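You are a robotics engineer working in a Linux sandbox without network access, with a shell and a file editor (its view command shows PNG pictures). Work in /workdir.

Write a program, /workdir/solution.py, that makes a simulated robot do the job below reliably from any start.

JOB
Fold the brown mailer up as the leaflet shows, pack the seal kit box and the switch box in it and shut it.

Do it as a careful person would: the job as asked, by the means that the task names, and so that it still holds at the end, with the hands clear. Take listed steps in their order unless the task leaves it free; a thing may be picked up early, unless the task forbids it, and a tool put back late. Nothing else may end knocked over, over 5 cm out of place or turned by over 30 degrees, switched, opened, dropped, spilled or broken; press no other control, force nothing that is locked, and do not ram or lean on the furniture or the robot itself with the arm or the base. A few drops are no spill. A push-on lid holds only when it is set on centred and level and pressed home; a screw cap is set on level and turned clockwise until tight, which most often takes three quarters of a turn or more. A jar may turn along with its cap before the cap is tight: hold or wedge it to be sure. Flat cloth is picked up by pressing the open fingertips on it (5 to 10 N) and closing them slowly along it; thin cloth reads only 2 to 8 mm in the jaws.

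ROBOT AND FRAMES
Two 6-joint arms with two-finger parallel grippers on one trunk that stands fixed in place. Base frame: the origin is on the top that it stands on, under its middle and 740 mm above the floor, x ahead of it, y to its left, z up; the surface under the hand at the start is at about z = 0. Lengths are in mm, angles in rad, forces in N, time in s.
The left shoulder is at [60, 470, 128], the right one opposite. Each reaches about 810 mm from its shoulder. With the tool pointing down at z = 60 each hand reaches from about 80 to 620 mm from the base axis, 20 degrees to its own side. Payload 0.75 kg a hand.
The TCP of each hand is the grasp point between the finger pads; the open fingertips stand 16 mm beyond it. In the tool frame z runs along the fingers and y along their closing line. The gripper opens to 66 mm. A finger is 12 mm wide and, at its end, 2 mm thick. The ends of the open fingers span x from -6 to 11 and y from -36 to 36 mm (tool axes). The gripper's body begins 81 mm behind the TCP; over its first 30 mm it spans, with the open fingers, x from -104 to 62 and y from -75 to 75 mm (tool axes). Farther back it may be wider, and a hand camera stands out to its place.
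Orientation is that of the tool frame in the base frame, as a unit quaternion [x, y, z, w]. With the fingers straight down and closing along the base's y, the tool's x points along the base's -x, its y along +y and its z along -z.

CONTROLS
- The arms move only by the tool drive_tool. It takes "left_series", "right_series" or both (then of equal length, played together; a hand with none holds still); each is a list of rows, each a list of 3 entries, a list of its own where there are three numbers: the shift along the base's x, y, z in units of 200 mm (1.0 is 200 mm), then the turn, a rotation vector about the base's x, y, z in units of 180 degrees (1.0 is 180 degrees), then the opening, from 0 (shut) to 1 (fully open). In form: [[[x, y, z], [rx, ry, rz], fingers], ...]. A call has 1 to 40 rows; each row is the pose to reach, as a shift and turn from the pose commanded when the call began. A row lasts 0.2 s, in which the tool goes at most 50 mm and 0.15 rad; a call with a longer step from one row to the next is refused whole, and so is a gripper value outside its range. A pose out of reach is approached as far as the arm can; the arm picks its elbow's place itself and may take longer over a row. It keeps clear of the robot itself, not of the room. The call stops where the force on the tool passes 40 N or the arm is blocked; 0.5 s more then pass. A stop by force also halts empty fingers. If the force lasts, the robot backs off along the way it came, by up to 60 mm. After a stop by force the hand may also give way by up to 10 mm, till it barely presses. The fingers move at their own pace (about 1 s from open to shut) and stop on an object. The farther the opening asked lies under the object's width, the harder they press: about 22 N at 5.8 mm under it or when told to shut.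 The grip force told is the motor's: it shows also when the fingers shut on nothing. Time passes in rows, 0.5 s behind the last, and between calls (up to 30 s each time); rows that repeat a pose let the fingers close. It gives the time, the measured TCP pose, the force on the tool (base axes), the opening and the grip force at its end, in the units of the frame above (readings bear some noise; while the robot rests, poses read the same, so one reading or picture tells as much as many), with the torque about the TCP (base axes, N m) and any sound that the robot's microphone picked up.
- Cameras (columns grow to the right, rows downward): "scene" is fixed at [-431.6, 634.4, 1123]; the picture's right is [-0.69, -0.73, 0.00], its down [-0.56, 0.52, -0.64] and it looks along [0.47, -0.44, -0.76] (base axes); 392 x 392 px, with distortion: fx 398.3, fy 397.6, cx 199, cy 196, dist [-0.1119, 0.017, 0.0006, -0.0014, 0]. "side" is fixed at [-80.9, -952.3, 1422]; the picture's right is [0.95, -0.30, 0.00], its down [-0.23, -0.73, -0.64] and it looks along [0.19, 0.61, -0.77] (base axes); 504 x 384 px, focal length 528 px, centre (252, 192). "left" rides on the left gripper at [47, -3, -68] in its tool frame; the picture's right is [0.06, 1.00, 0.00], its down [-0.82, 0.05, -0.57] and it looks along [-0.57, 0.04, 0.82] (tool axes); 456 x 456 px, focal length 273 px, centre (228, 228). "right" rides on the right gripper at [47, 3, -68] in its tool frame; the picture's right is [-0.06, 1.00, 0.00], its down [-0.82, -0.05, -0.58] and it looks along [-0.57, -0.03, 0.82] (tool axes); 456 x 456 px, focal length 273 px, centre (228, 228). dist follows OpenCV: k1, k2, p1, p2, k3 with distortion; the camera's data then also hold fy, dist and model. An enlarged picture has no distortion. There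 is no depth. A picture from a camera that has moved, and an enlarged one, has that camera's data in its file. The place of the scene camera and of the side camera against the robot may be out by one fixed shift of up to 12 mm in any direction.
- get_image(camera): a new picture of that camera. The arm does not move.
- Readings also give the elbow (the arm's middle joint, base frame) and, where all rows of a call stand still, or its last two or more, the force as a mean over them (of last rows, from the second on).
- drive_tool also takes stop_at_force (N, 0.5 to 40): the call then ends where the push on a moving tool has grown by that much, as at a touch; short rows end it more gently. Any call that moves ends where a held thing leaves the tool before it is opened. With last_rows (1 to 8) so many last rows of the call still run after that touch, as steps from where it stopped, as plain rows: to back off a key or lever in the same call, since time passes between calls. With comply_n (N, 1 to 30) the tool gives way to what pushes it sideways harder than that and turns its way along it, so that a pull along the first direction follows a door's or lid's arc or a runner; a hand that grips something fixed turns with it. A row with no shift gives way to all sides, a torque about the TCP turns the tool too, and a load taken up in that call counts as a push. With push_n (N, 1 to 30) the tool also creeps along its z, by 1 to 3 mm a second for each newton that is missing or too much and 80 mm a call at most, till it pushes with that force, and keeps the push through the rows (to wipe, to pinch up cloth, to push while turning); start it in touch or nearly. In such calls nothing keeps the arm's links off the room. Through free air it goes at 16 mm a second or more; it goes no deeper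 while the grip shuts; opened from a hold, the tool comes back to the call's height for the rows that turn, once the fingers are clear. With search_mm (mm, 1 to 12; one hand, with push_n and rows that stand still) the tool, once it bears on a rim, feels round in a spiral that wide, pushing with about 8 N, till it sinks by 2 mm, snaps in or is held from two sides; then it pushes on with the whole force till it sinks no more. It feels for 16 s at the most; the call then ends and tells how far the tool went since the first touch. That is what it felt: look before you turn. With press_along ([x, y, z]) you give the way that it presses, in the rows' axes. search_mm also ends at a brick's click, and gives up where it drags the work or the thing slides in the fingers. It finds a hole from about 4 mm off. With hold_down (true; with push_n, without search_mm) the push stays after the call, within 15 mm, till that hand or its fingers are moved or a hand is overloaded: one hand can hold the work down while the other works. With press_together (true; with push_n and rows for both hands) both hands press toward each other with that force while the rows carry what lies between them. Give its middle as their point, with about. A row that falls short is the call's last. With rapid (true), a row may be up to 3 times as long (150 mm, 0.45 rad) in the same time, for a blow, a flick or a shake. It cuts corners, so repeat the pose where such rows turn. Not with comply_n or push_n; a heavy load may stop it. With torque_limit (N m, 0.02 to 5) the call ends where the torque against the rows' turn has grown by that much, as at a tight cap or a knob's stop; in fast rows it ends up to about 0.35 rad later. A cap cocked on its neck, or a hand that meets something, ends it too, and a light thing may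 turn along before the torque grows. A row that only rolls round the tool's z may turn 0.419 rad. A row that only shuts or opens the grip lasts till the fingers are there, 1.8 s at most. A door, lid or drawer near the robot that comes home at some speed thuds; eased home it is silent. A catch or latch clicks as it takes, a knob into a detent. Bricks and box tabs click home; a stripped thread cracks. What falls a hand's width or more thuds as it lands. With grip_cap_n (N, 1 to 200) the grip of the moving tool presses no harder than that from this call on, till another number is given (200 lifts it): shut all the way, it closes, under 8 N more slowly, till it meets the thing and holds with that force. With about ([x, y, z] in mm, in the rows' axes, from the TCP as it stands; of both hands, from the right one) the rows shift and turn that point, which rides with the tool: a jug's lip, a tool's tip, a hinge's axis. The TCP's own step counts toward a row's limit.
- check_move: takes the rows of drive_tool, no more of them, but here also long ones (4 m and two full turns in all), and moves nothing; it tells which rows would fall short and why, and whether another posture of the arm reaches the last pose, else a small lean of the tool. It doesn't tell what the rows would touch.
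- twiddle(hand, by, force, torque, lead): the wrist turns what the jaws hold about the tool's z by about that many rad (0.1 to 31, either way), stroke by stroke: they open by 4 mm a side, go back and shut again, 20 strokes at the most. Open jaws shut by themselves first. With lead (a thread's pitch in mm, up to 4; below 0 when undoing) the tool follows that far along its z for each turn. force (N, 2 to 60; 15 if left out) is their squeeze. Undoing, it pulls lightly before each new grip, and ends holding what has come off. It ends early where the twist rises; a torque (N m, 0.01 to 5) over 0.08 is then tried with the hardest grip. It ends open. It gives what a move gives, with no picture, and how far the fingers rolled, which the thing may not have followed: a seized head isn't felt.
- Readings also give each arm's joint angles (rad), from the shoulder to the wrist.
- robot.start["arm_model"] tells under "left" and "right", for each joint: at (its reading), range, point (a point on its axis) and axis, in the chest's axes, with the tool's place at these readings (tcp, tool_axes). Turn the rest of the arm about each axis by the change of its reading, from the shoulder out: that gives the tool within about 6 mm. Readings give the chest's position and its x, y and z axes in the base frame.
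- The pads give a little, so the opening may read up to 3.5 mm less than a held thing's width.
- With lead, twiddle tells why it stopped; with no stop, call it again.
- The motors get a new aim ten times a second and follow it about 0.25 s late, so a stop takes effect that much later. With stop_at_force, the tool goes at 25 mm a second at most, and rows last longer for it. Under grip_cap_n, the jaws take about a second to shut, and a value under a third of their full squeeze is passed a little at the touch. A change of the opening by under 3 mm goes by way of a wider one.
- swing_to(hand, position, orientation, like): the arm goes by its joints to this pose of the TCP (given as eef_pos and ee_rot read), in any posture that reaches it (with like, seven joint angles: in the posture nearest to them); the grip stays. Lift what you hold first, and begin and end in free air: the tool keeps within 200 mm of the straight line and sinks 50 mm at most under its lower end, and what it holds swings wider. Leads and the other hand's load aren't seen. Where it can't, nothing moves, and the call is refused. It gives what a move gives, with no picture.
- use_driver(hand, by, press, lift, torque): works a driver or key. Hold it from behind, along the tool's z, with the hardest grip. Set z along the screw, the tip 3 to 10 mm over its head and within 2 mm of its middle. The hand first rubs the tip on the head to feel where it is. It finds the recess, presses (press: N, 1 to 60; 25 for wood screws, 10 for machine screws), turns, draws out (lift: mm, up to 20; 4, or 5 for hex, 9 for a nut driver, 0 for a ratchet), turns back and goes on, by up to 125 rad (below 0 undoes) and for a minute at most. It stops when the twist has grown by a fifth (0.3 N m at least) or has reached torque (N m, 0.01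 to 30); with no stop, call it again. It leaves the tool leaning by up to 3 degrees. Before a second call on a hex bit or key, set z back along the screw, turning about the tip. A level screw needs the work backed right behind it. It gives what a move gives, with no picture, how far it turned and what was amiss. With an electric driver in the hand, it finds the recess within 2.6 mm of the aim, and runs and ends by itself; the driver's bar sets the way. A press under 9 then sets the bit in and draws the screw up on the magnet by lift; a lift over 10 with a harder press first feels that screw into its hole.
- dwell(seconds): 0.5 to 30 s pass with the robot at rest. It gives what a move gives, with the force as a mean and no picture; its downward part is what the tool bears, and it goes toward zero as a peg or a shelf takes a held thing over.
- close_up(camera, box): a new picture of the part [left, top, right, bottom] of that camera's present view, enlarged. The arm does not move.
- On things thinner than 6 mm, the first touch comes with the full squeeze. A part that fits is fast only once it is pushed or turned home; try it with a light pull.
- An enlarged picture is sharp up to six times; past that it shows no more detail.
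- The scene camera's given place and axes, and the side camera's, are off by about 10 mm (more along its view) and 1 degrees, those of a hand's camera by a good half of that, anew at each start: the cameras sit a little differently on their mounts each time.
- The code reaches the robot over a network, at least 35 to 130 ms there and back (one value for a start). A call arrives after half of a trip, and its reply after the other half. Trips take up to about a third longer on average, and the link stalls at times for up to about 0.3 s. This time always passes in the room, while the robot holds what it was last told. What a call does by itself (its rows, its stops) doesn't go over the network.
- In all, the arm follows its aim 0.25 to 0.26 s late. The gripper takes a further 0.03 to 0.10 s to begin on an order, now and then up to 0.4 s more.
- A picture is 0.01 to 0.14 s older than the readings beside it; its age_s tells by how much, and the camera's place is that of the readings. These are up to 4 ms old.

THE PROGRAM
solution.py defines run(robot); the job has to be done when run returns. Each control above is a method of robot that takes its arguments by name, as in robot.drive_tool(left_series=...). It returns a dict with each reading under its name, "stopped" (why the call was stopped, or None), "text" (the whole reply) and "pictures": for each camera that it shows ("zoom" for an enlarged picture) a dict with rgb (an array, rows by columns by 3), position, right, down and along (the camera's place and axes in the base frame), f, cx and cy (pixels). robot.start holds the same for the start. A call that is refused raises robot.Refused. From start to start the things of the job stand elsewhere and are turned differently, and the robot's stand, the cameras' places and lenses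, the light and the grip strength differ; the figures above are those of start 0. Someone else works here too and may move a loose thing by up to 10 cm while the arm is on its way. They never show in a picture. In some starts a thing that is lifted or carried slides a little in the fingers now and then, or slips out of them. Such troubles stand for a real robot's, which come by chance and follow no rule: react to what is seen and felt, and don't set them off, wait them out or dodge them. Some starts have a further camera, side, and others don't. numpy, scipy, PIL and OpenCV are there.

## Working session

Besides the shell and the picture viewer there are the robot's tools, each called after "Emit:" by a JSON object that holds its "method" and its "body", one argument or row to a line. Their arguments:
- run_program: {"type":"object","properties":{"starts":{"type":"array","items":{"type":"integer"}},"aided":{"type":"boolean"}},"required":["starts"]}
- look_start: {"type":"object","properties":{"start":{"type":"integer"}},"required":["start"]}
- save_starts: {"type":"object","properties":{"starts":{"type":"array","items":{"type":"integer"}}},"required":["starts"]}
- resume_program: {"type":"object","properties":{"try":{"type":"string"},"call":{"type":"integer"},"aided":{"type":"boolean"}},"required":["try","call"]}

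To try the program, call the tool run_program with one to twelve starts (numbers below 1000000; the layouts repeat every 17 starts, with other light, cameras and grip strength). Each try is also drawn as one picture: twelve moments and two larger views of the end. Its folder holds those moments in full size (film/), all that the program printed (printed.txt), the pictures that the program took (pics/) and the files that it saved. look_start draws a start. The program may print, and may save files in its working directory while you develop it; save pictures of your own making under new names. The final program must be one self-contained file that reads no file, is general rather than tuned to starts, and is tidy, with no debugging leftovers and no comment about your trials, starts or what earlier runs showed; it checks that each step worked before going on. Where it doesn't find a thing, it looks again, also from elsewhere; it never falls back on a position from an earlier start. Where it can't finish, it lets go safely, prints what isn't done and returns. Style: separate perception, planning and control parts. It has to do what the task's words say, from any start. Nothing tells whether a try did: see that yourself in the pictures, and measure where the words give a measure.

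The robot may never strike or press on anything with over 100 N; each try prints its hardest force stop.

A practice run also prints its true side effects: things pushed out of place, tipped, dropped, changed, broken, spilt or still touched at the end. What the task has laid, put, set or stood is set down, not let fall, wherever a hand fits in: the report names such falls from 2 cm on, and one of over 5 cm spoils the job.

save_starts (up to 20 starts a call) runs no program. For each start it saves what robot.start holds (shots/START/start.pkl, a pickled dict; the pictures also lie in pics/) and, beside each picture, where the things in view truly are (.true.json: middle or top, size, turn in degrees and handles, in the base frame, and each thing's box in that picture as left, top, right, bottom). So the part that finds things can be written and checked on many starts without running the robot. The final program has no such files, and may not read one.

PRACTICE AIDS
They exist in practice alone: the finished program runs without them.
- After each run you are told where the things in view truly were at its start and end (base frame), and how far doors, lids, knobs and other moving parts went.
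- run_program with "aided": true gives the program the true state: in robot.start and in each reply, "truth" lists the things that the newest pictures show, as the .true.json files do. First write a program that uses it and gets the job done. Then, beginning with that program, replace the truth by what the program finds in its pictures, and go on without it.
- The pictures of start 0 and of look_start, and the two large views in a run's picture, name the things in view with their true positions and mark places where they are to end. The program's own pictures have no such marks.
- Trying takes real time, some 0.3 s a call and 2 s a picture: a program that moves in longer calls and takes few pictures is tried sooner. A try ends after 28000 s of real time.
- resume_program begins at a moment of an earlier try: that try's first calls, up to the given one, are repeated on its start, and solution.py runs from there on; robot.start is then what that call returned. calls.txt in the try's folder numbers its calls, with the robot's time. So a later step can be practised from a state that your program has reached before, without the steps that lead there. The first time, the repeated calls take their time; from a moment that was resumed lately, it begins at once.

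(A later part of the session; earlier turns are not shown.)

View /workdir/view/a.png

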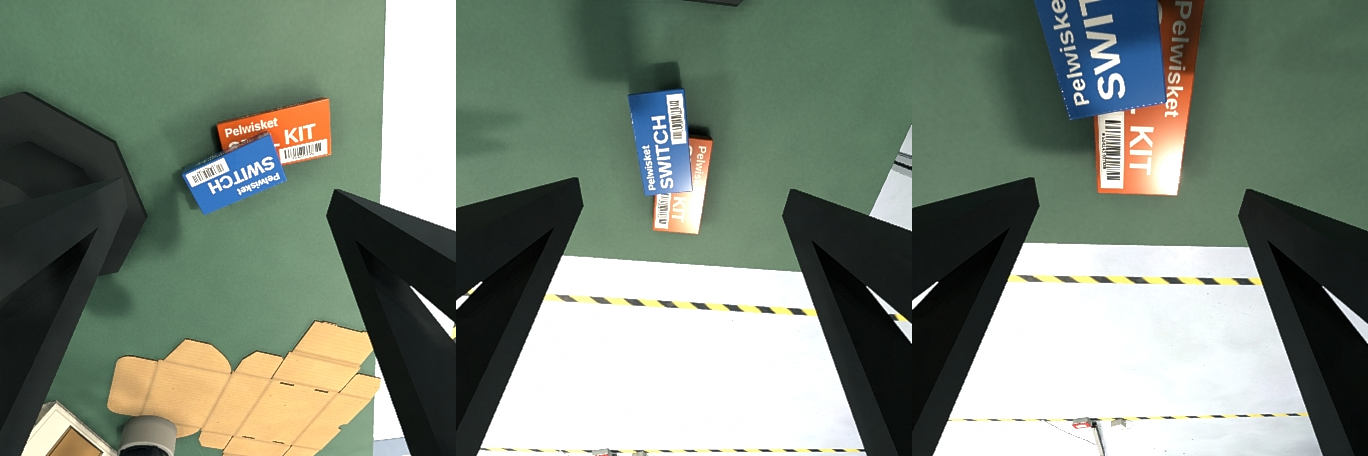

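```bash
cd /workdir; ls; wc -l src/*.py; ls runs | tail -15
```

```text
cal.pkl
dev
dev2
fits.pkl
pics
runs
shots
solution.py
src
start0
tools
view
   113 src/10_geometry.py
   119 src/20_mailer.py
   138 src/30_arm.py
   171 src/40_planner.py
   167 src/50_motion.py
   452 src/60_vision.py
   201 src/65_eyes.py
   319 src/70_paths.py
   677 src/80_job.py
  2357 total
063_start314159
063_start468213
063_start5021
063_start702881
063_start77303
063_start913370
065_start105
065_start106
065_start109
065_start112
066_start201
066_start204
066_start205
066_start206
066_start207
```

```bash
cd /workdir; cat src/80_job.py
```

```text
# =============================================================== the job

TRIES, STEP_TRIES = 4, 6
CARRY = 95.0
Step = namedtuple('Step', 'name done action creases')


class Job:
    def __init__(self, robot):
        self.rig = Rig(robot)
        self.planner = self.rig.planner
        self.eyes = Eyes(self.rig)
        self.mailer = None
        self.guesses = []
        self.cramped = False

    def expect(self, angles, place=None):
        """What the next look may show, the latest guess first."""
        guess = (self.guesses or [self.mailer])[0].bent(angles)
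        self.guesses.insert(0, guess.placed(*place) if place else guess)

    def look(self, doubtful=()):
        """See how the mailer is now; boxes that lie in it have moved with it."""
        before, table = self.mailer, self.planner.table
        self.mailer = self.eyes.mailer(self.guesses + [before], doubtful)
        self.guesses = []
        for box in list(table.boxes.values()):
            if box.floor > 0 and is_packed(box, before):
                x, y, _ = self.mailer.at(*before.local((box.x, box.y, 0)))
                table.note(box._replace(x=x, y=y, yaw=box.yaw + self.mailer.yaw - before.yaw))

    def attempt(self, step):
        """Do a step and look at the outcome."""
        self.cramped = False
        try:
            step.action()
        except Mishap as mishap:
            print(f'{step.name}: {mishap}')
            self.cramped = isinstance(mishap, Cramped)
            self.withdraw()
        self.look(step.creases)

    def work(self):
        """Always do the first step that is not done, so that one which came undone is done again."""
        tries = Counter()
        while True:
            step = next((step for step in self.steps() if not step.done), None)
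            if step is None:
                return
            tries[step.name] += 1
            if tries[step.name] > STEP_TRIES:
                raise Unfinished(f'{step.name} keeps failing')
            self.attempt(step)

    def remaining(self):
        if self.mailer is None or len(self.planner.table.boxes) < len(BOX_SIZES):
            return 'the whole job'
        return ', '.join(step.name for step in self.steps() if not step.done)

    def withdraw(self):
        """Let go of whatever the hands touch, and draw them back."""
        for hand, arm in self.rig.arms.items():
            self.rig.press(hand, 0)
            if self.rig.here(hand).P[2] < 260:
                for move in (lambda: self.let_go(hand, min(FULL_GAP, self.rig.gap(hand) + 16)),
                             lambda: self.lift_off(hand, 60)):
                    try:
                        move()
                    except Mishap as mishap:
                        print(f'drawing back: {mishap}')

    def get_ready(self):
        for attempt in range(TRIES):
            try:
                self.mailer, views = self.eyes.calibrate(attempt)
                for name in BOX_SIZES:
                    self.find_box(name, spot_box(name, views, Table.CELLS, 0.0))
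                self.look()
                return
            except Mishap as mishap:
                print(f'getting ready: {mishap}')
        raise Unfinished('the mailer and the boxes were not all found')

    def find_box(self, name, guess):
        """Look closely where a box is thought to be; if it is not there, look over the whole table."""
        for attempt in range(TRIES):
            box = guess and self.eyes.box(guess, self.mailer)
            if box:
                self.planner.table.note(box)
                return box
            guess = spot_box(name, self.eyes.survey(-0.25 * attempt), Table.CELLS, 0.0)
        raise Mishap(f'the {name} is not to be seen')

    def slide(self, plan, ways, newtons):
        """Press the fingertips on something, and draw it along."""
        rig, hand = self.rig, plan.hand
        rig.grip(hand, ways[0].gap)
        self.approach(plan, shifted(ways[0], 50 * UP))
        rig.follow(hand, [shifted(ways[0], height * UP) for height in (14, 5, 0)])
        rig.press(hand, newtons)
        rig.follow(hand, ways[:1])
        rig.drag(hand, ways[1:], newtons)
        self.lift_off(hand, 60)

    def slide_box(self, box):
        goal = reachable_place(self.planner.table.without(box.name), box)
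        heading = np.degrees(np.arctan2(*shoulder_offset(box)[::-1]))

        def path(hand, turn, lean):
            return [sliding_way((at.x, at.y, box_corners(at)[:, 2].max()), heading + turn, lean, 24, self.mailer)
                    for at in (box, goal)]

        plan = self.choose(product(SIGN, (0, 180), range(-45, 46, 15)), path, ('things',))
        self.slide(plan, path(*plan.option), 7)
        self.planner.table.note(goal)

    def slide_mailer(self, place):
        states = self.mailer.sliding_to(place)

        def path(hand, u, v, turn, every=3):
            return [sliding_way(state.at(u, v * SIGN[hand], CARD), state.yaw + turn, 0, FULL_GAP, state)
                    for state in states[:-1:every] + states[-1:]]

        spots = ((60, 0), (60, 55), (120, 0), (0, 40)) if self.mailer['back'] < 8 else ((-15, 0), (-15, 30))
        plan = self.choose([(hand, *spot, turn) for hand, spot, turn in product(SIGN, spots, range(0, 360, 45))], path)
        self.expect({}, place)
        self.slide(plan, path(*plan.option, 1), 14)

    def turn_blank(self, pivot):
        """One hand pins the blank to the table, and the other draws it round that point."""
        blank = self.mailer
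        states = blank.swivelling(pivot, -np.clip(blank.yaw, -76, 76))

        def is_handy(hand, spot, _):
            track = np.array([state.at(*spot, 0) for state in states])
            return self.planner.table.carries(track) and (SIGN[hand] * (track - blank.at(*pivot, 0))[:, 1]).min() > 60

        def path(hand, spot, turn, every=3):
            return [sliding_way(state.at(*spot, CARD), state.yaw + turn, 0, 0, state)
                    for state in states[:-1:every] + states[-1:]]

        spots = [(u, s * v) for u, v in ((205, 55), (205, 110), (275, 45), (30, 205), (-30, 205), (-95, 120)) for s in (1, -1)]
        options = [option for option in product(SIGN, spots, range(0, 360, 90)) if is_handy(*option)]
        hand = self.choose(options, path).hand
        self.hold_down(OTHER[hand], *pivot, 8)
        plan = self.choose([option for option in options if option[0] == hand], path, (), True)
        self.expect({}, (states[-1].x, states[-1].y, states[-1].yaw))
        self.slide(plan, path(*plan.option, 1), 14)
        self.lift_off(OTHER[hand])

    def carry_mailer(self):
        """Take the mailer back to the work place by its standing front wall."""
        states = self.mailer.sliding_to(WORK_PLACE)

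        def path(hand, v, slant, facing, every=3):
            grasp = Grasp('front', (-WALL_U - 46, v), 180 - slant * SIGN[hand], facing)
            ways = [pinch_way(state, grasp) for state in states[:-1:every] + states[-1:]]
            return [backed(ways[0], 70)] + ways

        plan = self.choose(product(SIGN, (-30, 30), (0, 15, 30), (1, -1)), path, ['front'])
        ways = path(*plan.option, 1)[1:]
        self.take_hold(plan, ways[0], 24)
        self.expect({}, WORK_PLACE)
        self.rig.follow(plan.hand, ways, step=10, turn=4)
        self.let_go(plan.hand)

    def within_reach(self, box):
        """Slide a box to where it can be picked up, if need be; gives the box as it then lies."""
        def path(hand, turn):
            return [box_way(box, turn, height, FULL_GAP, self.mailer) for height in (6, CARRY)]

        for _ in range(2):
            if not is_inside(box, self.mailer) and self.planner.choose(product(SIGN, (0, 180)), path, ('things',)).margin < -3:
                self.slide_box(box)
                box = self.find_box(box.name, self.planner.table.boxes[box.name])
        return box

    def box_in_view(self, hand, guess):
        return fit_box(guess, self.eyes.hand_view(hand), self.mailer)

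    def bring_box(self, box, goals):
        """Pick a box up and lower it at one of the goals, each of which comes with the hand's turn against the box.

        Gives the hand, that turn and that goal. After a mishap on the way the box is put back, not dropped.
        """
        rig, box = self.rig, self.within_reach(box)
        if any(goal.stance != box.stance for _, goal in goals):
            raise Mishap(f'the {box.name} is {box.stance} now')
        width = size_of(box)[1]

        def path(hand, turn, stops):
            heights = [(box, 6), (box, CARRY)] + [(stop, CARRY) for stop in stops] + [(stops[-1], 6)]
            ways = [box_way(at, turn, height, width + 12, self.mailer) for at, height in heights]
            return ways if box.stance == 'flat' else sum(laying_ways(stops[-1], turn, self.mailer), ways)

        options = [(hand, turn, stops) for hand in SIGN for turn, goal in goals
                   for stops in carrying_courses(box, goal, self.mailer)]
        plan = self.choose(options, path, ('things',), True)
        hand, turn, stops = plan.option
        rig.open(hand)
        rig.travel(hand, box_way(box, turn, CARRY, FULL_GAP), plan.flipped, self.mailer)
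        seen = self.box_in_view(hand, box)
        if seen is None or np.hypot(seen.x - box.x, seen.y - box.y) > 12:
            raise Mishap(f'the {box.name} has moved')
        box = seen._replace(yaw=box.yaw + wrapped(seen.yaw - box.yaw, 180))
        opening = width + (9 if is_inside(box, self.mailer) else 15)
        rig.follow(hand, [box_way(box, turn, height, opening) for height in (70, 40, 14, 5)])
        rig.grip(hand, 0, 18)
        try:
            self.carry_box(hand, turn, box, stops)
        except Mishap:
            if self.holds(hand, box):
                here, above = rig.here(hand), box_way(box, turn, CARRY, 0)
                rig.follow(hand, [shifted(here, (above.P - here.P) * UP), above, box_way(box, turn, 5, 0)])
            raise
        return hand, turn, stops[-1]

    def holds(self, hand, box):
        return abs(self.rig.gap(hand) - size_of(box)[1]) < 6

    def carry_box(self, hand, turn, box, stops):
        """Carry a gripped box over the stops and lower it at the last, allowing for how it has slid in the fingers."""
        rig, goal = self.rig, stops[-1]
        rig.follow(hand, [box_way(at, turn, CARRY, 0) for at in (box, *stops)], step=25)
        if not self.holds(hand, box):
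            raise Mishap(f'the {box.name} is not in the fingers')
        held = self.box_in_view(hand, goal._replace(floor=goal.floor + CARRY - 5)) or goal
        along = rig.here(hand).R[:, 0]
        slid = np.clip((held.x - goal.x, held.y - goal.y, 0) @ along, -8, 18) * along
        rig.follow(hand, [shifted(box_way(goal, turn, height, 0), -slid) for height in (CARRY, 70, 25, 10, 5)])

    def move_box(self, box, place):
        """Lay a box down at a place, with the hand turned as the place is; gives the box as it is then seen."""
        rig = self.rig
        hand, _, goal = self.bring_box(box, [(turn, place._replace(yaw=place.yaw - turn)) for turn in (0, 180)])
        rig.grip(hand, size_of(box)[1] + 9)
        self.planner.table.note(goal)
        rig.follow(hand, [shifted(rig.here(hand), 115 * UP)], step=30)
        rig.open(hand)
        return self.box_in_view(hand, goal)

    def lay_flat(self, name):
        """Take a box that has come to stand on its side or end to a free place, and lean it over there."""
        rig, table = self.rig, self.planner.table
        box = self.find_box(name, table.boxes[name])
        if box.stance != 'flat':
            place = parking_place(table.without(name), box, folding_zone([self.mailer])[:1], (100, 70, 45))
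            goals = [(turn, standing_by(place, box.stance, yaw)) for turn, yaw in product((0, 180), range(0, 360, 30))]
            hand, turn, goal = self.bring_box(box, goals)
            table.note(goal)
            leaning, lowering = laying_ways(goal, turn)
            rig.follow(hand, leaning, loose=True)
            rig.grip(hand, lowering[0].gap)
            rig.follow(hand, lowering, step=8)
            self.find_box(name, place)

    def pack(self, name):
        """Lay a box in the mailer, lengthwise from front to back, beside the other one."""
        table, mailer = self.planner.table, self.mailer
        box = self.find_box(name, table.boxes[name])
        across = {other.name: mailer.local((other.x, other.y, 0))[1]
                  for other in table.boxes.values() if other is box or is_packed(other, mailer)}
        own = np.sign(across.pop(name))
        side = -np.sign(*across.values()) if across else own
        seen = self.move_box(box, Box(name, *mailer.at(4, 30 * side, 0)[:2], mailer.yaw, CARD))
        if seen is None:
            raise Mishap(f'the {name} is not where it was set down')
        table.note(seen)

    def clear_away(self, name, zone):
        """Move a box out of the room that the mailer needs."""
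        table = self.planner.table
        box = self.find_box(name, table.boxes[name])
        if clearance(box, zone) <= 45:
            goal = parking_place(table.without(name), box, zone)
            self.move_box(box, goal._replace(yaw=180))
            self.find_box(name, goal)

    @staticmethod
    def fit(plan):
        if plan is None or plan.margin < -15:
            raise Cramped('no hand has room for this')
        return plan

    def choose(self, options, path_of, touched=(), beside_other=False):
        return self.fit(self.planner.choose(options, path_of, touched, beside_other))

    def approach(self, plan, w):
        """Go to where a hand starts its work, and make sure that the mailer has not been moved meanwhile."""
        self.rig.travel(plan.hand, w, plan.flipped, self.mailer)
        if self.eyes.has_moved(self.mailer):
            raise Mishap('the mailer has moved')

    def take_hold(self, plan, w, opening, thickness=CARD):
        """Bring the open fingers over a panel along their own length, and pinch it."""
        rig, hand = self.rig, plan.hand
        w = w._replace(gap=opening)
        self.approach(plan, backed(w, 70))
        rig.follow(hand, [backed(w, 60), backed(w, 45), backed(w, 30), w], step=15)
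        rig.grip(hand, 0)
        if not thickness / 3 < rig.gap(hand) < thickness + 3:
            raise Mishap('the card is not between the fingers')

    def let_go(self, hand, opening=20.0):
        self.rig.grip(hand, opening)
        self.rig.follow(hand, [backed(self.rig.here(hand), 70)])

    def lift_ear(self, ear):
        """Bend a flat ear up between the fingertips of one hand, so that a finger fits under it."""
        rig, s = self.rig, PANELS[ear].outward[1]

        def path(hand, facing):
            return [span_way(self.mailer, ear, facing, *key) for key in ((0, 4, 90), (-3, 0, 3), (22, 0, 4), (43, 0, 4))]

        plan = self.choose(product(SIGN, (1, -1)), path, (ear,))
        hand, facing = plan.option
        self.approach(plan, span_way(self.mailer, ear, facing, -6, 6, 70))
< truncated lines 319-394 >
...     self.rig.grip(hand, 0)
        self.approach(plan, ways[0])
        self.rig.follow(hand, ways)
        self.rig.press(hand, newtons)
        self.rig.follow(hand, ways[-1:])

    def lift_off(self, hand, height=130.0, back=0.0):
        self.rig.press(hand, 0)
        self.rig.follow(hand, [shifted(backed(self.rig.here(hand), back), height * UP)], step=30)

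    def hold_front(self, hand):
        """Pinch the front wall from above, on the hand's own side; gives the waypoint."""
        s = SIGN[hand]

        def path(hand, slant, facing):
            w = pinch_way(self.mailer, Grasp('front', (-WALL_U - 46, 35 * s), 180 - s * slant, facing))
            return [backed(w, 70), w]

        plan = self.choose(product([hand], (15, 25, 35), (1, -1)), path, ['front'])
        w = path(*plan.option)[1]
        self.take_hold(plan, w, 24)
        return w

    def lift_flap(self, side):
        """One hand tips the mailer back, so that the other gets under a flat side flap and bends it up."""
        rig, holder, outward = self.rig, OTHER[side], self.mailer.axes[:, 1] * SIGN[side]
        ways, edge = [roll_way(self.mailer, side, -1, 0, -34, *key) for key in tween(FLAP_UP, 5)], flap_edge(self.mailer, side, -34)
        plan = self.choose([(side,)], lambda hand: ways, [f'{side} inner'])
        under = way((*edge[:2], 4.5), ways[0].R, 0)
        rig.grip(side, 0)
        rig.travel(side, shifted(under, 30 * outward + 50 * UP), plan.flipped, self.mailer)
        rig.follow(side, [shifted(under, 22 * outward + 8 * UP), shifted(under, 14 * outward)])
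        hold = self.hold_front(holder)
        rig.follow(holder, [turned_about(hold, self.mailer.at(WALL_U, 0, 0), self.mailer.axes[:, 1], 10)], step=5)
        rig.follow(side, [shifted(under, -5 * outward), shifted(under, 14 * UP - 6 * outward)], step=6)
        rig.follow(holder, [hold], step=5)
        rig.press(holder, 12)
        rig.follow(holder, [hold])
        self.expect({f'{side} outer': 26})
        rig.follow(side, ways[2:], step=10)
        rig.wait(5)
        rig.follow(side, [shifted(ways[-1], 70 * outward)])
        rig.press(holder, 0)
        self.let_go(holder)

    def brace(self, hand):
        """Bear down on both ears of one side and draw them together: that sets both end walls upright."""
        rig, ears = self.rig, [f'{hand} {end} ear' for end in END]
        narrowed = np.clip(FULL_GAP - (177 - self.mailer['back'] - self.mailer['front']), 35, 52)

        def path(hand, slope):
            lowering = [brace_way(self.mailer, hand, slope, FULL_GAP, lift) for lift in (60, 8, 0)]
            return lowering + [brace_way(braced(self.mailer, hand), hand, slope, narrowed)]

        plan = self.choose(product([hand], (4, 7, 10)), path, ears)
        *lowering, first, last = path(*plan.option)
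        rig.open(hand)
        self.approach(plan, lowering[0])
        rig.follow(hand, lowering + [first], step=12)
        rig.press(hand, 19)
        rig.follow(hand, [first])
        for share in (0.25, 0.5, 0.75, 1):
            rig.follow(hand, [shifted(first, share * (last.P - first.P))._replace(gap=first.gap + share * (last.gap - first.gap))],
                       grip_cap_n=200, loose=True)

    def hold_side(self, hand):
        """Pinch the finished side wall from above and bear down on it."""
        def path(hand, facing, lean):
            w = clamp_way(self.mailer, hand, facing, lean, -26, 90, 26, 10)
            return [backed(w, 70), w]

        plan = self.choose(product([hand], (1, -1), (-12, -8, 8, 12)), path, [f'{hand} {part}' for part in SIDE_PARTS])
        w = path(*plan.option)[1]
        self.take_hold(plan, w, 30, 10)
        self.rig.press(hand, 14)
        self.rig.follow(hand, [w._replace(gap=0)])

    def roll_wall(self, side):
        """Raise a side wall over the ears, roll its inner half down, and press the tabs into their slots."""
        rig, holder = self.rig, OTHER[side]
        is_second = is_rolled(self.mailer, holder)
        mailer = self.mailer if is_second else braced(self.mailer, holder)
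        outward = mailer.axes[:, 1] * SIGN[side]
        half_rolled = sum(mailer[f'{side} {part}'] for part in ('outer', 'top', 'inner')) > 105

        def along(way_of, grip, keys, step=5):
            return [way_of(mailer, side, *grip, *key) for key in tween(keys, step)]

        def path(hand, *grip):
            rising = (propping_way, grip, PROPPING) if half_rolled else (roll_way, grip, ROLL_UP + ROLL_OVER[1:])
            rocked = clamp_way(side_wall_state(mailer, side, 90, 180), side, *grip, 93, 45, 9)
            return along(*rising, 70) + along(roll_down_way, grip, ROLL_DOWN, 70) + [rocked]

        plan = self.choose(product([side], [1], range(-16, -5, 2), (-30, -26)), path, [f'{side} {part}' for part in SIDE_PARTS])
        grip = plan.option[1:]
        propping, closing = along(propping_way, grip, PROPPING), along(roll_down_way, grip, ROLL_DOWN)
        beside = shifted(propping[0], 25 * outward + 5 * UP)
        if half_rolled:
            rig.open(side)
            self.approach(plan, shifted(beside, 25 * outward + 45 * UP))
            ways = [beside] + propping
        else:
            edge = flap_edge(mailer, side, grip[2])
            ways = along(roll_way, grip, ROLL_UP)
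            ways = [w for w in ways[:-1] if flap_edge(w.mailer, side, 0)[2] > edge[2] - 8] + along(roll_way, grip, ROLL_OVER)
            self.reach_under(plan, way((*edge[:2], max(edge[2] - 14, 5)), ways[0].R, 0), outward)
        (self.hold_side if is_second else self.brace)(holder)
        self.expect({f'{side} outer': 48, f'{side} top': 50, f'{side} inner': 45})
        rig.heard = ''
        rig.follow(side, ways, step=10, loose=True)
        rig.follow(side, closing, loose=True)
        if self.seat_tabs(side, partial(clamp_way, mailer, side, *grip)):
            self.expect({'back': 89, 'front': 89, **{f'{side} {part}': 90 for part in SIDE_PARTS}})
            self.level_top(side, outward)
        else:
            print(f'the tabs of the {side} wall did not click')
            rig.follow(side, closing[::-1] + propping[::-1] + [beside, shifted(beside, 25 * outward + 45 * UP)], loose=True)
        rig.press(holder, 0)
        if is_second:
            self.let_go(holder, 30)
        else:
            self.lift_off(holder, 60)

    def reach_under(self, plan, under, outward):
        """Closed fingers come in from the side, under the edge of a flap."""
        self.rig.grip(plan.hand, 0)
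        self.approach(plan, shifted(under, 30 * outward + 50 * UP))
        self.rig.follow(plan.hand, [shifted(under, out * outward + up * UP) for out, up in ((18, 3), (6, 0), (-7, 0))], step=8)

    def seat_tabs(self, side, clamp):
        """Rock the squeezing fingers so that the tabs ride over the floor; whether they click into their slots."""
        rig = self.rig
        rig.grip(side, 0)
        for elevation in (85, 82, 88, 93) * TRIES:
            if rig.heard.count('click') < 2 and rig.gap(side) > 2 * CARD and (elevation < 90 or rig.gap(side) < 9.8):
                rig.follow(side, [clamp(elevation, 45, rig.gap(side))._replace(gap=0)], hold=1, loose=True)
        rig.follow(side, [clamp(88, 45, rig.gap(side))._replace(gap=24)], hold=1, loose=True)
        return 'click' in rig.heard

    def level_top(self, side, outward):
        """From astride a rolled wall, press its top down with closed fingers."""
        rig = self.rig
        w = rig.here(side)
        top = way((*(w.P - 2.0 * outward)[:2], WALL_TOP + CARD / 2), w.R, 0)
        rig.follow(side, [shifted(top, 12 * UP)._replace(gap=24)], loose=True)
        rig.grip(side, 0)
        rig.follow(side, [shifted(top, 3 * UP)])
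        rig.press(side, 16)
        rig.follow(side, [top], hold=1)
        self.lift_off(side, 40)

    def steady(self, hand):
        """From the side, closed fingers bear on the top of a side wall, out of the way of wings and lid."""
        s = SIGN[hand]

        def path(hand, slope, facing):
            R = self.mailer.axes @ aim((0, s * cos(slope), sin(slope)), facing * UP)
            return [way(self.mailer.at(-32, 92 * s, WALL_TOP + 6 + lift), R, 0, self.mailer) for lift in (60, 14, 5, 0)]

        plan = self.choose(product([hand], (32, 38), (1, -1)), path, [f'{hand} {part}' for part in SIDE_PARTS])
        ways = path(*plan.option)
        self.rig.grip(hand, 0)
        self.approach(plan, ways[0])
        self.rig.follow(hand, ways)
        self.rig.press(hand, 14)
        self.rig.follow(hand, ways[-1:])

    def bend(self, side, grasps, creases, keys, rest):
        """Pinch a flap of the lid, lead it through the key angles, let the crease set, and bring it to rest."""
        keys = [[self.mailer[crease] for crease in creases]] + keys

        def path(hand, grasp):
            ways = fold_ways(self.mailer, grasp, creases, keys, 14)
            return [backed(ways[0], 60)] + ways

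        self.steady(OTHER[side])
        plan = self.choose(product([side], grasps), path, [grasps[0].panel], True)
        grasp = plan.option[1]
        ways = fold_ways(self.mailer, grasp, creases, keys)
        self.take_hold(plan, ways[0], 30)
        self.expect(dict(zip(creases, rest)))
        self.rig.follow(side, ways)
        self.rig.wait(18)
        self.rig.follow(side, fold_ways(self.mailer, grasp, creases, [keys[-1], rest]))
        self.let_go(side)
        self.lift_off(OTHER[side], 45, 50)

    def fold_wing(self, side):
        grasps = [wing_grasp(side, 80, 44, slant, facing) for slant, facing in product((45, 52, 60), (1, -1))]
        lid = self.mailer['lid']
        self.bend(side, grasps, ('lid', f'{side} wing', 'tuck'), [(max(lid, 12), 90, 0), (max(lid, 22), 155, -12)], (lid + 3, 96, 0))

    def fold_tuck(self):
        side, lid = 'left' if self.mailer.y > 0 else 'right', self.mailer['lid']
        grasps = [tuck_grasp(side, slant, facing) for slant, facing in product((25, 35, 45, 60), (1, -1))]
        self.bend(side, grasps, ('lid', 'tuck'), [(min(lid + 8, 30), 100)], (min(lid, 35), 60))

    def shut_lid(self):
        """Bring the lid down by its tuck, squeeze the tuck in behind the front wall, and press the lid home."""
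        rig, mailer = self.rig, self.mailer
        now = mailer['lid'] + mailer['back'] - 90
        keys = [key for key in tween(TUCKING, 4) if key[0] >= min(now, 50) - 4]

        def path(hand, *grip, every=3):
            ways = [tucking_way(mailer, hand, *grip, *key) for key in keys[::every]]
            return [backed(ways[0], 50)._replace(mailer=mailer)] + ways + [shutting_way(mailer, hand, *grip, *key) for key in SHUTTING]

        plan = self.choose(product(SIGN, (1, -1), (14, 20, 26)), path, ('tuck', 'lid'))
        hand = plan.hand
        self.steady(OTHER[hand])
        above, *ways = path(*plan.option, every=1)[:-len(SHUTTING)]
        rig.grip(hand, above.gap)
        rig.travel(hand, above, plan.flipped, mailer)
        self.expect({'lid': 45, 'tuck': 65})
        for stretch in range(0, len(ways), 4):
            rig.follow(hand, ways[stretch:stretch + 4], step=8, loose=True)
        rig.follow(hand, [shutting_way(mailer, *plan.option, *SHUTTING[0], gap) for (gap,) in tween([[ways[-1].gap], [FULL_GAP]], 5)], loose=True)
        self.expect({'back': 90, 'lid': 88, 'tuck': 90, 'left wing': 92, 'right wing': 92})
        ways = [shutting_way(mailer, *plan.option, *key) for key in tween(SHUTTING, 3)]
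        rig.follow(hand, ways, step=6)
        rig.press(hand, 10)
        rig.follow(hand, ways[-1:])
        rig.wait(30)
        self.lift_off(OTHER[hand], 45, 50)
        self.lift_off(hand, 80)

    def placing_steps(self):
        """The steps that bring the flat blank, and the boxes round it, to where the folding can begin."""
        blank, boxes = self.mailer, self.planner.table.boxes
        table = self.planner.table.without(*boxes)
        if abs(wrapped(blank.yaw)) > 42:
            pivot = turning_pivot(table, blank)
            course = blank.swivelling(pivot, -blank.yaw)
            moving = Step('turning the blank round', False, partial(self.turn_blank, pivot), [])
        else:
            place = starting_place(Planner(self.rig.arms, table), blank)
            course = blank.sliding_to(place)
            moving = Step('sliding the blank into reach', is_at(blank, place, 1, 1), partial(self.slide_mailer, place), [])
        zone = folding_zone(course)
        for name in sorted(boxes, key=lambda name: abs(np.linalg.norm(shoulder_offset(boxes[name])) - 380)):
            yield Step(f'clearing the {name} away', clearance(boxes[name], zone) > 45, partial(self.clear_away, name, zone), [])
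        yield moving

    def steps(self):
        """The steps in their order, each with whether it is done as things now stand."""
        mailer, boxes = self.mailer, self.planner.table.boxes
        for name, box in list(boxes.items()):
            yield Step(f'laying the {name} flat', box.stance == 'flat', partial(self.lay_flat, name), [])
        if mailer['back'] < 8:
            yield from self.placing_steps()
        shut = mailer['lid'] + mailer['back'] > 174
        in_place = is_at(mailer, WORK_PLACE, *((10, 3) if self.cramped else (36, 12))) or mailer['lid'] > 30
        for end in END:
            yield Step(f'raising the {end} wall', mailer[end] > 64, partial(self.raise_wall, end),
                       [end] + [f'{side} {end} ear' for side in SIGN])
            move = self.carry_mailer if mailer['front'] > 64 else partial(self.slide_mailer, WORK_PLACE)
            yield Step('bringing the mailer back', in_place, move, [])
        for end, side in product(END, SIGN):
            ear = f'{side} {end} ear'
            yield Step(f'folding the {ear} in', mailer[ear] > 62 or is_rolled(mailer, side),
                       partial(self.fold_ear, side, end), [ear])
        for side in SIGN:
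            yield Step(f'lifting the {side} flap', flap_edge(mailer, side, 0)[2] > 30 or mailer[f'{side} outer'] > 40,
                       partial(self.lift_flap, side), [f'{side} outer'])
        for side in SIGN:
            yield Step(f'rolling the {side} wall', is_rolled(mailer, side), partial(self.roll_wall, side),
                       ['front', f'{side} outer', f'{side} inner'])
        for name in BOX_SIZES:
            yield Step(f'packing the {name}', is_packed(boxes[name], mailer), partial(self.pack, name), [])
        for side in SIGN:
            wing = f'{side} wing'
            yield Step(f'folding the {wing} in', shut or mailer[wing] > 82, partial(self.fold_wing, side), ['lid', wing])
        yield Step('folding the tuck in', mailer['tuck'] > 45, self.fold_tuck, ['lid', 'tuck'])
        yield Step('shutting the lid', shut, self.shut_lid, ['lid', 'tuck'])


def run(robot):
    job = Job(robot)
    try:
        job.get_ready()
        job.work()
    except (Mishap, Unfinished) as trouble:
        job.withdraw()
        print(f'Given up: {trouble}. Not done: {job.remaining()}.')
```

```bash
cd /workdir; cat src/70_paths.py
```

```text
# =============================================================== hand paths for the folds

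Grasp = namedtuple('Grasp', 'panel point slant facing')


def pinch_way(mailer, grasp, gap=0.0):
    """The fingers pinch a panel at a point; the hand lies in the panel's plane, toward `slant`."""
    R, _ = mailer.frame(grasp.panel)
    body = np.array([cos(grasp.slant), sin(grasp.slant), 0.0])
    return way(mailer.point(grasp.panel, *grasp.point), R @ aim(body, grasp.facing * np.cross(UP, body)), gap, mailer)


def fold_ways(mailer, grasp, creases, keys, step=6.0):
    """The pinched panel is led through the key angles of the creases."""
    return [pinch_way(mailer.bent(dict(zip(creases, key))), grasp) for key in tween(keys, step)]


def ear_grasp(side, end, height, out, slant, facing=1):
    s, e = SIGN[side], END[end]
    return Grasp(f'{side} {end} ear', (e * (WALL_U + height), s * (EAR_V + out)),
                 np.degrees(np.arctan2(s * cos(slant), e * sin(slant))), facing * s * e)


WORK_PLACE = (288.0, 0.0, 0.0)
# Angles of an end wall and of the ear that it is led by.
LIFTING, BENDING = [(0, 48), (20, 40), (55, 18)], [(68, 11), (90, 0), (148, -16)]
RAISING_TOUCHES = ['left wing', 'right wing'] + [f'{side} {end} ear' for side in SIGN for end in END]


def raising_ways(mailer, end, hand, slant, facing, step=6.0):
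    """Ways that lift an end wall where it lies, that bend it over at the work place, and that stand it up.

    The place allows for the slide and turn that the bending gives the base.
    """
    grasp, creases = ear_grasp(hand, end, 34, 38, slant, facing), (end, f'{hand} {end} ear')
    placed = mailer.placed(WORK_PLACE[0] + 8 * END[end], WORK_PLACE[1], 4 * SIGN[hand] * END[end])
    return (fold_ways(mailer, grasp, creases, LIFTING, step), fold_ways(placed, grasp, creases, BENDING, step),
            fold_ways(placed, grasp, creases, BENDING[:0:-1], step))


def plan_raising(planner, mailer, end, hands=SIGN, slants=(32, 40, 50)):
    def path(*option):
        lifting, bending, _ = raising_ways(mailer, end, *option, 20)
        return [backed(lifting[0], 70)] + lifting + bending

    return planner.choose(product(hands, slants, (1, -1)), path, RAISING_TOUCHES)


def least_room(table, states):
    return min(table.room(face_points(state) + 10 * UP) for state in states)


def turning_pivot(table, blank):
    """The point of a blank that lies the wrong way round, about which it turns with the most room."""
    def merit(pivot):
        off_middle = np.linalg.norm(blank.at(*pivot, 0) - (230, 0, 0))
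        return min(least_room(table, blank.swivelling(pivot, -blank.yaw)[2:]), 15) - off_middle / 5

    return max(product((-20, 10, 40, 90), (0, -40, 40)), key=merit)


def starting_place(planner, blank):
    """The nearest place that the flat blank can be slid to, where a hand has room to raise its back wall."""
    def is_free(place):
        swept = blank.sliding_to(place)
        return (least_room(planner.table, swept[1:]) > min(15.0, least_room(planner.table, [blank]) - 2)
                and planner.table.carries(np.array([state.at(90, 0, 0) for state in swept])))

    here = (blank.x, blank.y, blank.yaw)
    places = [(x, y, blank.yaw) for x in range(60, 201, 20) for y in range(-175, 176, 25)]
    places.sort(key=lambda place: np.hypot(place[0] - blank.x, place[1] - blank.y))
    best = (-np.inf, here)
    for place in filter(lambda place: place == here or is_free(place), [here] + places):
        margin = plan_raising(planner, blank.placed(*place), 'back').margin
        if margin > (-7.5 if place == here else -2):
            return place
        best = max(best, (margin + 4 * (place == here), place))
    return best[1]


def is_at(mailer, place, shift, turn):
    return np.hypot(mailer.x - place[0], mailer.y - place[1]) < shift and abs(wrapped(mailer.yaw - place[2])) < turn


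def sliding_way(place, heading, lean, gap, mailer):
    """Both open fingertips stand on something flat; the hand leans toward its heading."""
    return way(place, yawed(heading) @ rot_y(np.radians(lean)) @ aim(UP, (1, 0, 0)), gap, mailer)


SPAN = 63.0


def span_way(mailer, ear, facing, tilt, outward, height, gap=SPAN):
    """One fingertip stands by a flat ear's crease, the other at its free edge; tilting lifts the edge."""
    s, e = PANELS[ear].outward[1], END[PANELS[ear].parent]
    R = mailer.axes @ aim((0, -s * sin(tilt), cos(tilt)), (facing, 0, 0))
    place = mailer.at(90 * e, s * (EAR_EDGE_V + outward - SPAN), height)
    return way(place, R, gap, mailer, fingertip(SPAN, s * facing))


def side_wall_state(mailer, side, outer, roll):
    return mailer.bent({f'{side} outer': outer, f'{side} top': roll / 2, f'{side} inner': roll / 2})


def flap_edge(mailer, side, u):
    return mailer.point(f'{side} inner', u, SIGN[side] * (INNER_V + 66), 0)


def turned_about(w, pivot, axis, angle):
    turn = rotation(np.radians(angle) * axis)
    return w._replace(P=pivot + turn @ (w.P - pivot), R=turn @ w.R)


# Outer wall's angle, roll of the inner wall, the fingertip's distance from the inner wall's crease,
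# the hand's elevation and its opening.
FLAP_UP = [(5, 2, 60, 42, 0), (14, 6, 58, 39, 0), (30, 14, 56, 34, 0), (56, 30, 56, 30, 0)]
ROLL_UP = [(22, 10, 56, 38, 0), (32, 14, 56, 34, 0), (46, 22, 56, 30, 0), (62, 36, 56, 31, 0)]
ROLL_OVER = [ROLL_UP[-1], (74, 55, 56, 37, 30), (80, 72, 52, 45, 66), (86, 90, 43, 53, 66)]
# Roll of the inner wall, the hand's elevation, and the outer fingertip's depth under the wall's top.
ROLL_DOWN = [(90, 53, 38), (108, 59, 41), (125, 67, 43), (145, 78, 45), (162, 88, 45)]
# Outer wall's angle, the hand's elevation, and the outer fingertip's depth under the wall's top.
PROPPING = [(38, 28, 12), (62, 33, 14), (88, 45, 24)]
WALL_TOP = 69.5


def side_axes(side, facing, lean, elevation):
    """The hand points in at a side wall. As it comes upright it leans, to keep the wrist off its limit."""
    R = aim((0, SIGN[side] * cos(elevation), sin(elevation)), (facing, 0, 0))
    return R @ rot_y(np.radians(lean * np.clip((elevation - 60) / 24, 0, 1)))


def roll_way(mailer, side, facing, lean, u, outer, roll, reach, elevation, gap):
    """The upper finger leads the inner wall by its back; the lower one comes to lie on the outer wall."""
    s = SIGN[side]
    state = side_wall_state(mailer, side, outer, roll)
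    R = side_axes(side, facing, lean, elevation)
    place = state.point(f'{side} inner', u, s * (INNER_V + reach), 0)
    return way(place, mailer.axes @ R, gap, state, fingertip(gap, s * facing))


def propping_way(mailer, side, facing, lean, u, outer, elevation, depth):
    """The lower fingertip lies on the outer wall of a side that has sprung back half rolled."""
    s, state = SIGN[side], side_wall_state(mailer, side, outer, 92)
    R = mailer.axes @ side_axes(side, facing, lean, elevation)
    return way(state.point(f'{side} outer', u, s * (TOP_V - depth), 0), R, FULL_GAP, state, fingertip(FULL_GAP, -s * facing))


def clamp_way(mailer, side, facing, lean, u, elevation, depth, gap, inward=0.0):
    """The outer fingertip lies on the upright outer wall, at a depth under its top."""
    s, R = SIGN[side], side_axes(side, facing, lean, elevation)
    place = mailer.at(u, s * (OUTER_V + CARD / 2 - inward), WALL_TOP - depth)
    return way(place, mailer.axes @ R, gap, mailer, fingertip(gap, -s * facing))


def roll_down_way(mailer, side, facing, lean, u, roll, elevation, depth):
    """The two fingers close the inner wall against the outer one, which is kept firmly on its stop."""
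    gap = (CARD / 2 + depth * sin(roll) - (INNER_V - TOP_V + CARD / 2) * cos(roll)) / sin(roll - elevation)
    state = side_wall_state(mailer, side, 90, roll)
    return clamp_way(state, side, facing, lean, u, elevation, depth, min(gap, FULL_GAP), 2.5)


def braced(mailer, side):
    """The mailer with its end walls held upright by the ears of one side."""
    return mailer.bent({'back': 91, 'front': 91, **{f'{side} {end} ear': 87 for end in END}})


def brace_way(mailer, side, slope, gap, lift=0.0):
    """The flanks of the open fingers lie on the top corners of both ears of one side, clear of the wing.

    The back wall is the harder one to draw up, so its corner gets more of the finger.
    """
    s, swing, flare = SIGN[side], 8, 17
    corners = [mailer.point(f'{side} {end} ear', 126.5 * e, 128 * s) for end, e in END.items()]
    flank = np.array([0, -s * sin(slope), cos(slope)])
    along = np.array([-sin(swing), s * cos(slope) * cos(swing), sin(slope) * cos(swing)])
    R = mailer.axes @ aim(along * cos(flare) + flank * sin(flare), -flank)
    return way(np.mean(corners, 0) + mailer.axes @ (2.5, 0, lift), R, gap, mailer, TIP + (14.2, 0, -27))


def wing_grasp(side, height, out, slant, facing):
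    s = SIGN[side]
    return Grasp(f'{side} wing', (LID_U + height, s * (WING_V + out)), s * (90 - slant), facing)


def tuck_grasp(side, slant, facing):
    return Grasp('tuck', (TUCK_U + 36, 58 * SIGN[side]), SIGN[side] * slant, facing)


# The lid's and the tuck's angle, how far the hand leans toward the front, and its room from the lid.
TUCKING = [(0, 52, -8, 30), (38, 66, -8, 8), (48, 84, 4, 2), (52, 104, 14, 0), (54, 116, 20, -1), (68, 112, 26, -1)]
SHUTTING = [(68, 26), (80, 18), (90, 12)]


def lid_state(mailer, lid, tuck):
    """The mailer with its lid at an angle from upright."""
    return mailer.bent({'lid': lid + 90 - mailer['back'], 'tuck': tuck})


def lid_axes(mailer, side, facing, lean, tilt):
    R = aim((-sin(tilt), 0, cos(tilt)), (0, facing, 0)) @ rot_y(np.radians(-lean * facing * SIGN[side]))
    return mailer.axes @ R


def tucking_way(mailer, side, facing, lean, lid, tuck, tilt, room):
    """The front fingertip lies on the tuck; the other closes in to meet the lid."""
    state, R = lid_state(mailer, lid, tuck), lid_axes(mailer, side, facing, lean, tilt)
    place = state.point('tuck', TUCK_U + 36, 28 * SIGN[side], 0)
    normal = state.frame('lid')[0][:, 2]
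    gap = (state.point('lid', TUCK_U, 0, 0) - place) @ normal / min(facing * R[:, 1] @ normal, -0.01)
    gap = min(gap + room, FULL_GAP)
    return way(place, R, gap, state, fingertip(gap, -facing))


def shutting_way(mailer, side, facing, lean, lid, tilt, gap=FULL_GAP):
    """The rear fingertip lies on the lid, near the tuck."""
    state, R = lid_state(mailer, lid, 178 - lid), lid_axes(mailer, side, facing, lean, tilt)
    return way(state.point('lid', TUCK_U - 28, 28 * SIGN[side], 0), R, gap, state, fingertip(gap, facing))


def is_packed(box, mailer):
    """Whether a box lies in the mailer, clear of where the wings and the tuck go."""
    u, v, _ = mailer.local(box_corners(box)).T
    return box.stance == 'flat' and u.min() > -53 and u.max() < 64 and np.abs(v).max() < 82


def is_inside(box, mailer):
    """Whether a box lies between the mailer's standing walls, in whatever way."""
    u, v, _ = mailer.local((box.x, box.y, 0))
    return mailer['front'] > 64 and abs(u) < WALL_U and abs(v) < EAR_V


def carrying_courses(box, goal, mailer):
    """Lists of the places that a box passes over, one for each way round that it can turn.

    It enters and leaves the mailer over a side wall.
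    """
    stops, outside = [goal], [at for at in (box, goal) if not is_inside(at, mailer)]
    if len(outside) == 1:
        x, y, _ = mailer.at(-8, 230 * np.sign(mailer.local((outside[0].x, outside[0].y, 0))[1]), 0)
        stops.insert(0, goal._replace(x=x, y=y))
    for spin in wrapped(goal.yaw - box.yaw) + np.array([0, 360, -360]):
        if abs(spin) < 225:
            yield [box._replace(x=(box.x + stops[0].x) / 2, y=(box.y + stops[0].y) / 2, yaw=box.yaw + spin / 2), *stops]


def box_way(box, turn, height, gap, mailer=None):
    """The fingers stand on either side of a box, across its width, their tips at a height over its floor.

    One that stands on its side or end is held as near its top as one that lies flat.
    """
    R = aim(UP, (cos(box.yaw + turn), sin(box.yaw + turn), 0))
    taller = size_of(box)[2] - BOX_SIZES[box.name][2]
    return way((box.x, box.y, box.floor + taller + height), R, gap, mailer, TIP + (14, 0, 0))


def standing_by(place, stance, yaw):
    """Where a box has to stand, so that it lies at a place once it is leaned over."""
    box = place._replace(stance=stance, yaw=yaw)
    dx, dy, _ = yawed(yaw)[:, 1] * sum(size_of(box)[1:]) / 2
    return box._replace(x=box.x - dx, y=box.y - dy)


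def laying_ways(box, turn, mailer=None):
    """Ways that lean a standing box over its bottom edge, and ways in which the lower finger lets it down."""
    (along, across, _), (_, thickness, height) = yawed(box.yaw).T, size_of(box)
    edge = (box.x, box.y, box.floor) + across * thickness / 2
    leaning = [turned_about(box_way(box, turn, 7, 0, mailer), edge, along, -angle) for angle in range(0, 51, 10)]
    lowering = [way(edge + across * (height + beyond) + 7 * UP, leaning[-1].R, 50, mailer, fingertip(50, -cos(turn)))
                for beyond in (-12, 15)]
    return leaning, lowering + [backed(lowering[-1], 40)]


def shoulder_offset(box):
    """From the nearer shoulder to a box, seen from above."""
    return (box.x, box.y) - shoulder('left' if box.y > 0 else 'right')[:2]


def folding_zone(course):
    """Outlines of what the blank sweeps over on its course and on to the work place, and of the hands' room beside it."""
    states = course + [course[0].placed(*WORK_PLACE).bent({'back': 60})]
    swept = np.vstack([face_points(state) for state in states] + [cuboid((300, 700), (-140, 140), (0,))])
    beside = [cuboid((215, 295), (240 * s, 375 * s), (0,)) for s in SIGN.values()]
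    return [cv2.convexHull(points[points[:, 2] < 60, :2].astype(np.float32)) for points in [swept] + beside]


def clearance(box, zone):
    return min(-cv2.pointPolygonTest(outline, (x, y), True) for outline in zone for x, y, _ in box_corners(box))


def is_free_for(table, box, room):
    return table.carries(box_corners(box)) and table.room(surface_points(box_corners(box), 20)) > room


def parking_place(table, box, zone, rooms=(45,)):
    """The nearest place outside the zone with the first of the rooms that can be had, in easy reach on the box's side."""
    s = 1 if box.y > 0 else -1
    spots = [Box(box.name, x, s * y, 0.0, 0.0)
             for x in range(-40, 540, 20) for y in range(260, 800, 20)]
    spots = [spot for spot in spots if 250 < np.linalg.norm(shoulder_offset(spot)) < 480 and clearance(spot, zone) > 70]
    spots.sort(key=lambda spot: np.hypot(spot.x - box.x, spot.y - box.y))
    for room, spot in product(rooms, spots):
        if is_free_for(table, spot, room) and table.carries(box_corners(spot) + (0, s * room, 0)):
            return spot
    raise Mishap(f'there is no place for the {box.name}')


def reachable_place(table, box):
    """Where a box that is too far or too near to be picked up can be slid to."""
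    offset = shoulder_offset(box)
    radius = np.linalg.norm(offset)
    least = min(20.0, table.room(surface_points(box_corners(box), 20)) - 3)
    for share, turn in product((1, 0.6), (0, 20, -20, 40, -40, 60, -60)):
        length = share * (min(490 - radius, -50) if radius > 380 else max(270 - radius, 50)) / cos(turn)
        dx, dy = yawed(turn)[:2, :2] @ offset * length / radius
        swept = [box._replace(x=box.x + k * dx, y=box.y + k * dy) for k in (0.25, 0.5, 0.75, 1)]
        if all(is_free_for(table, step, least) for step in swept):
            return swept[-1]
    raise Mishap(f'the {box.name} cannot be slid within reach')
```

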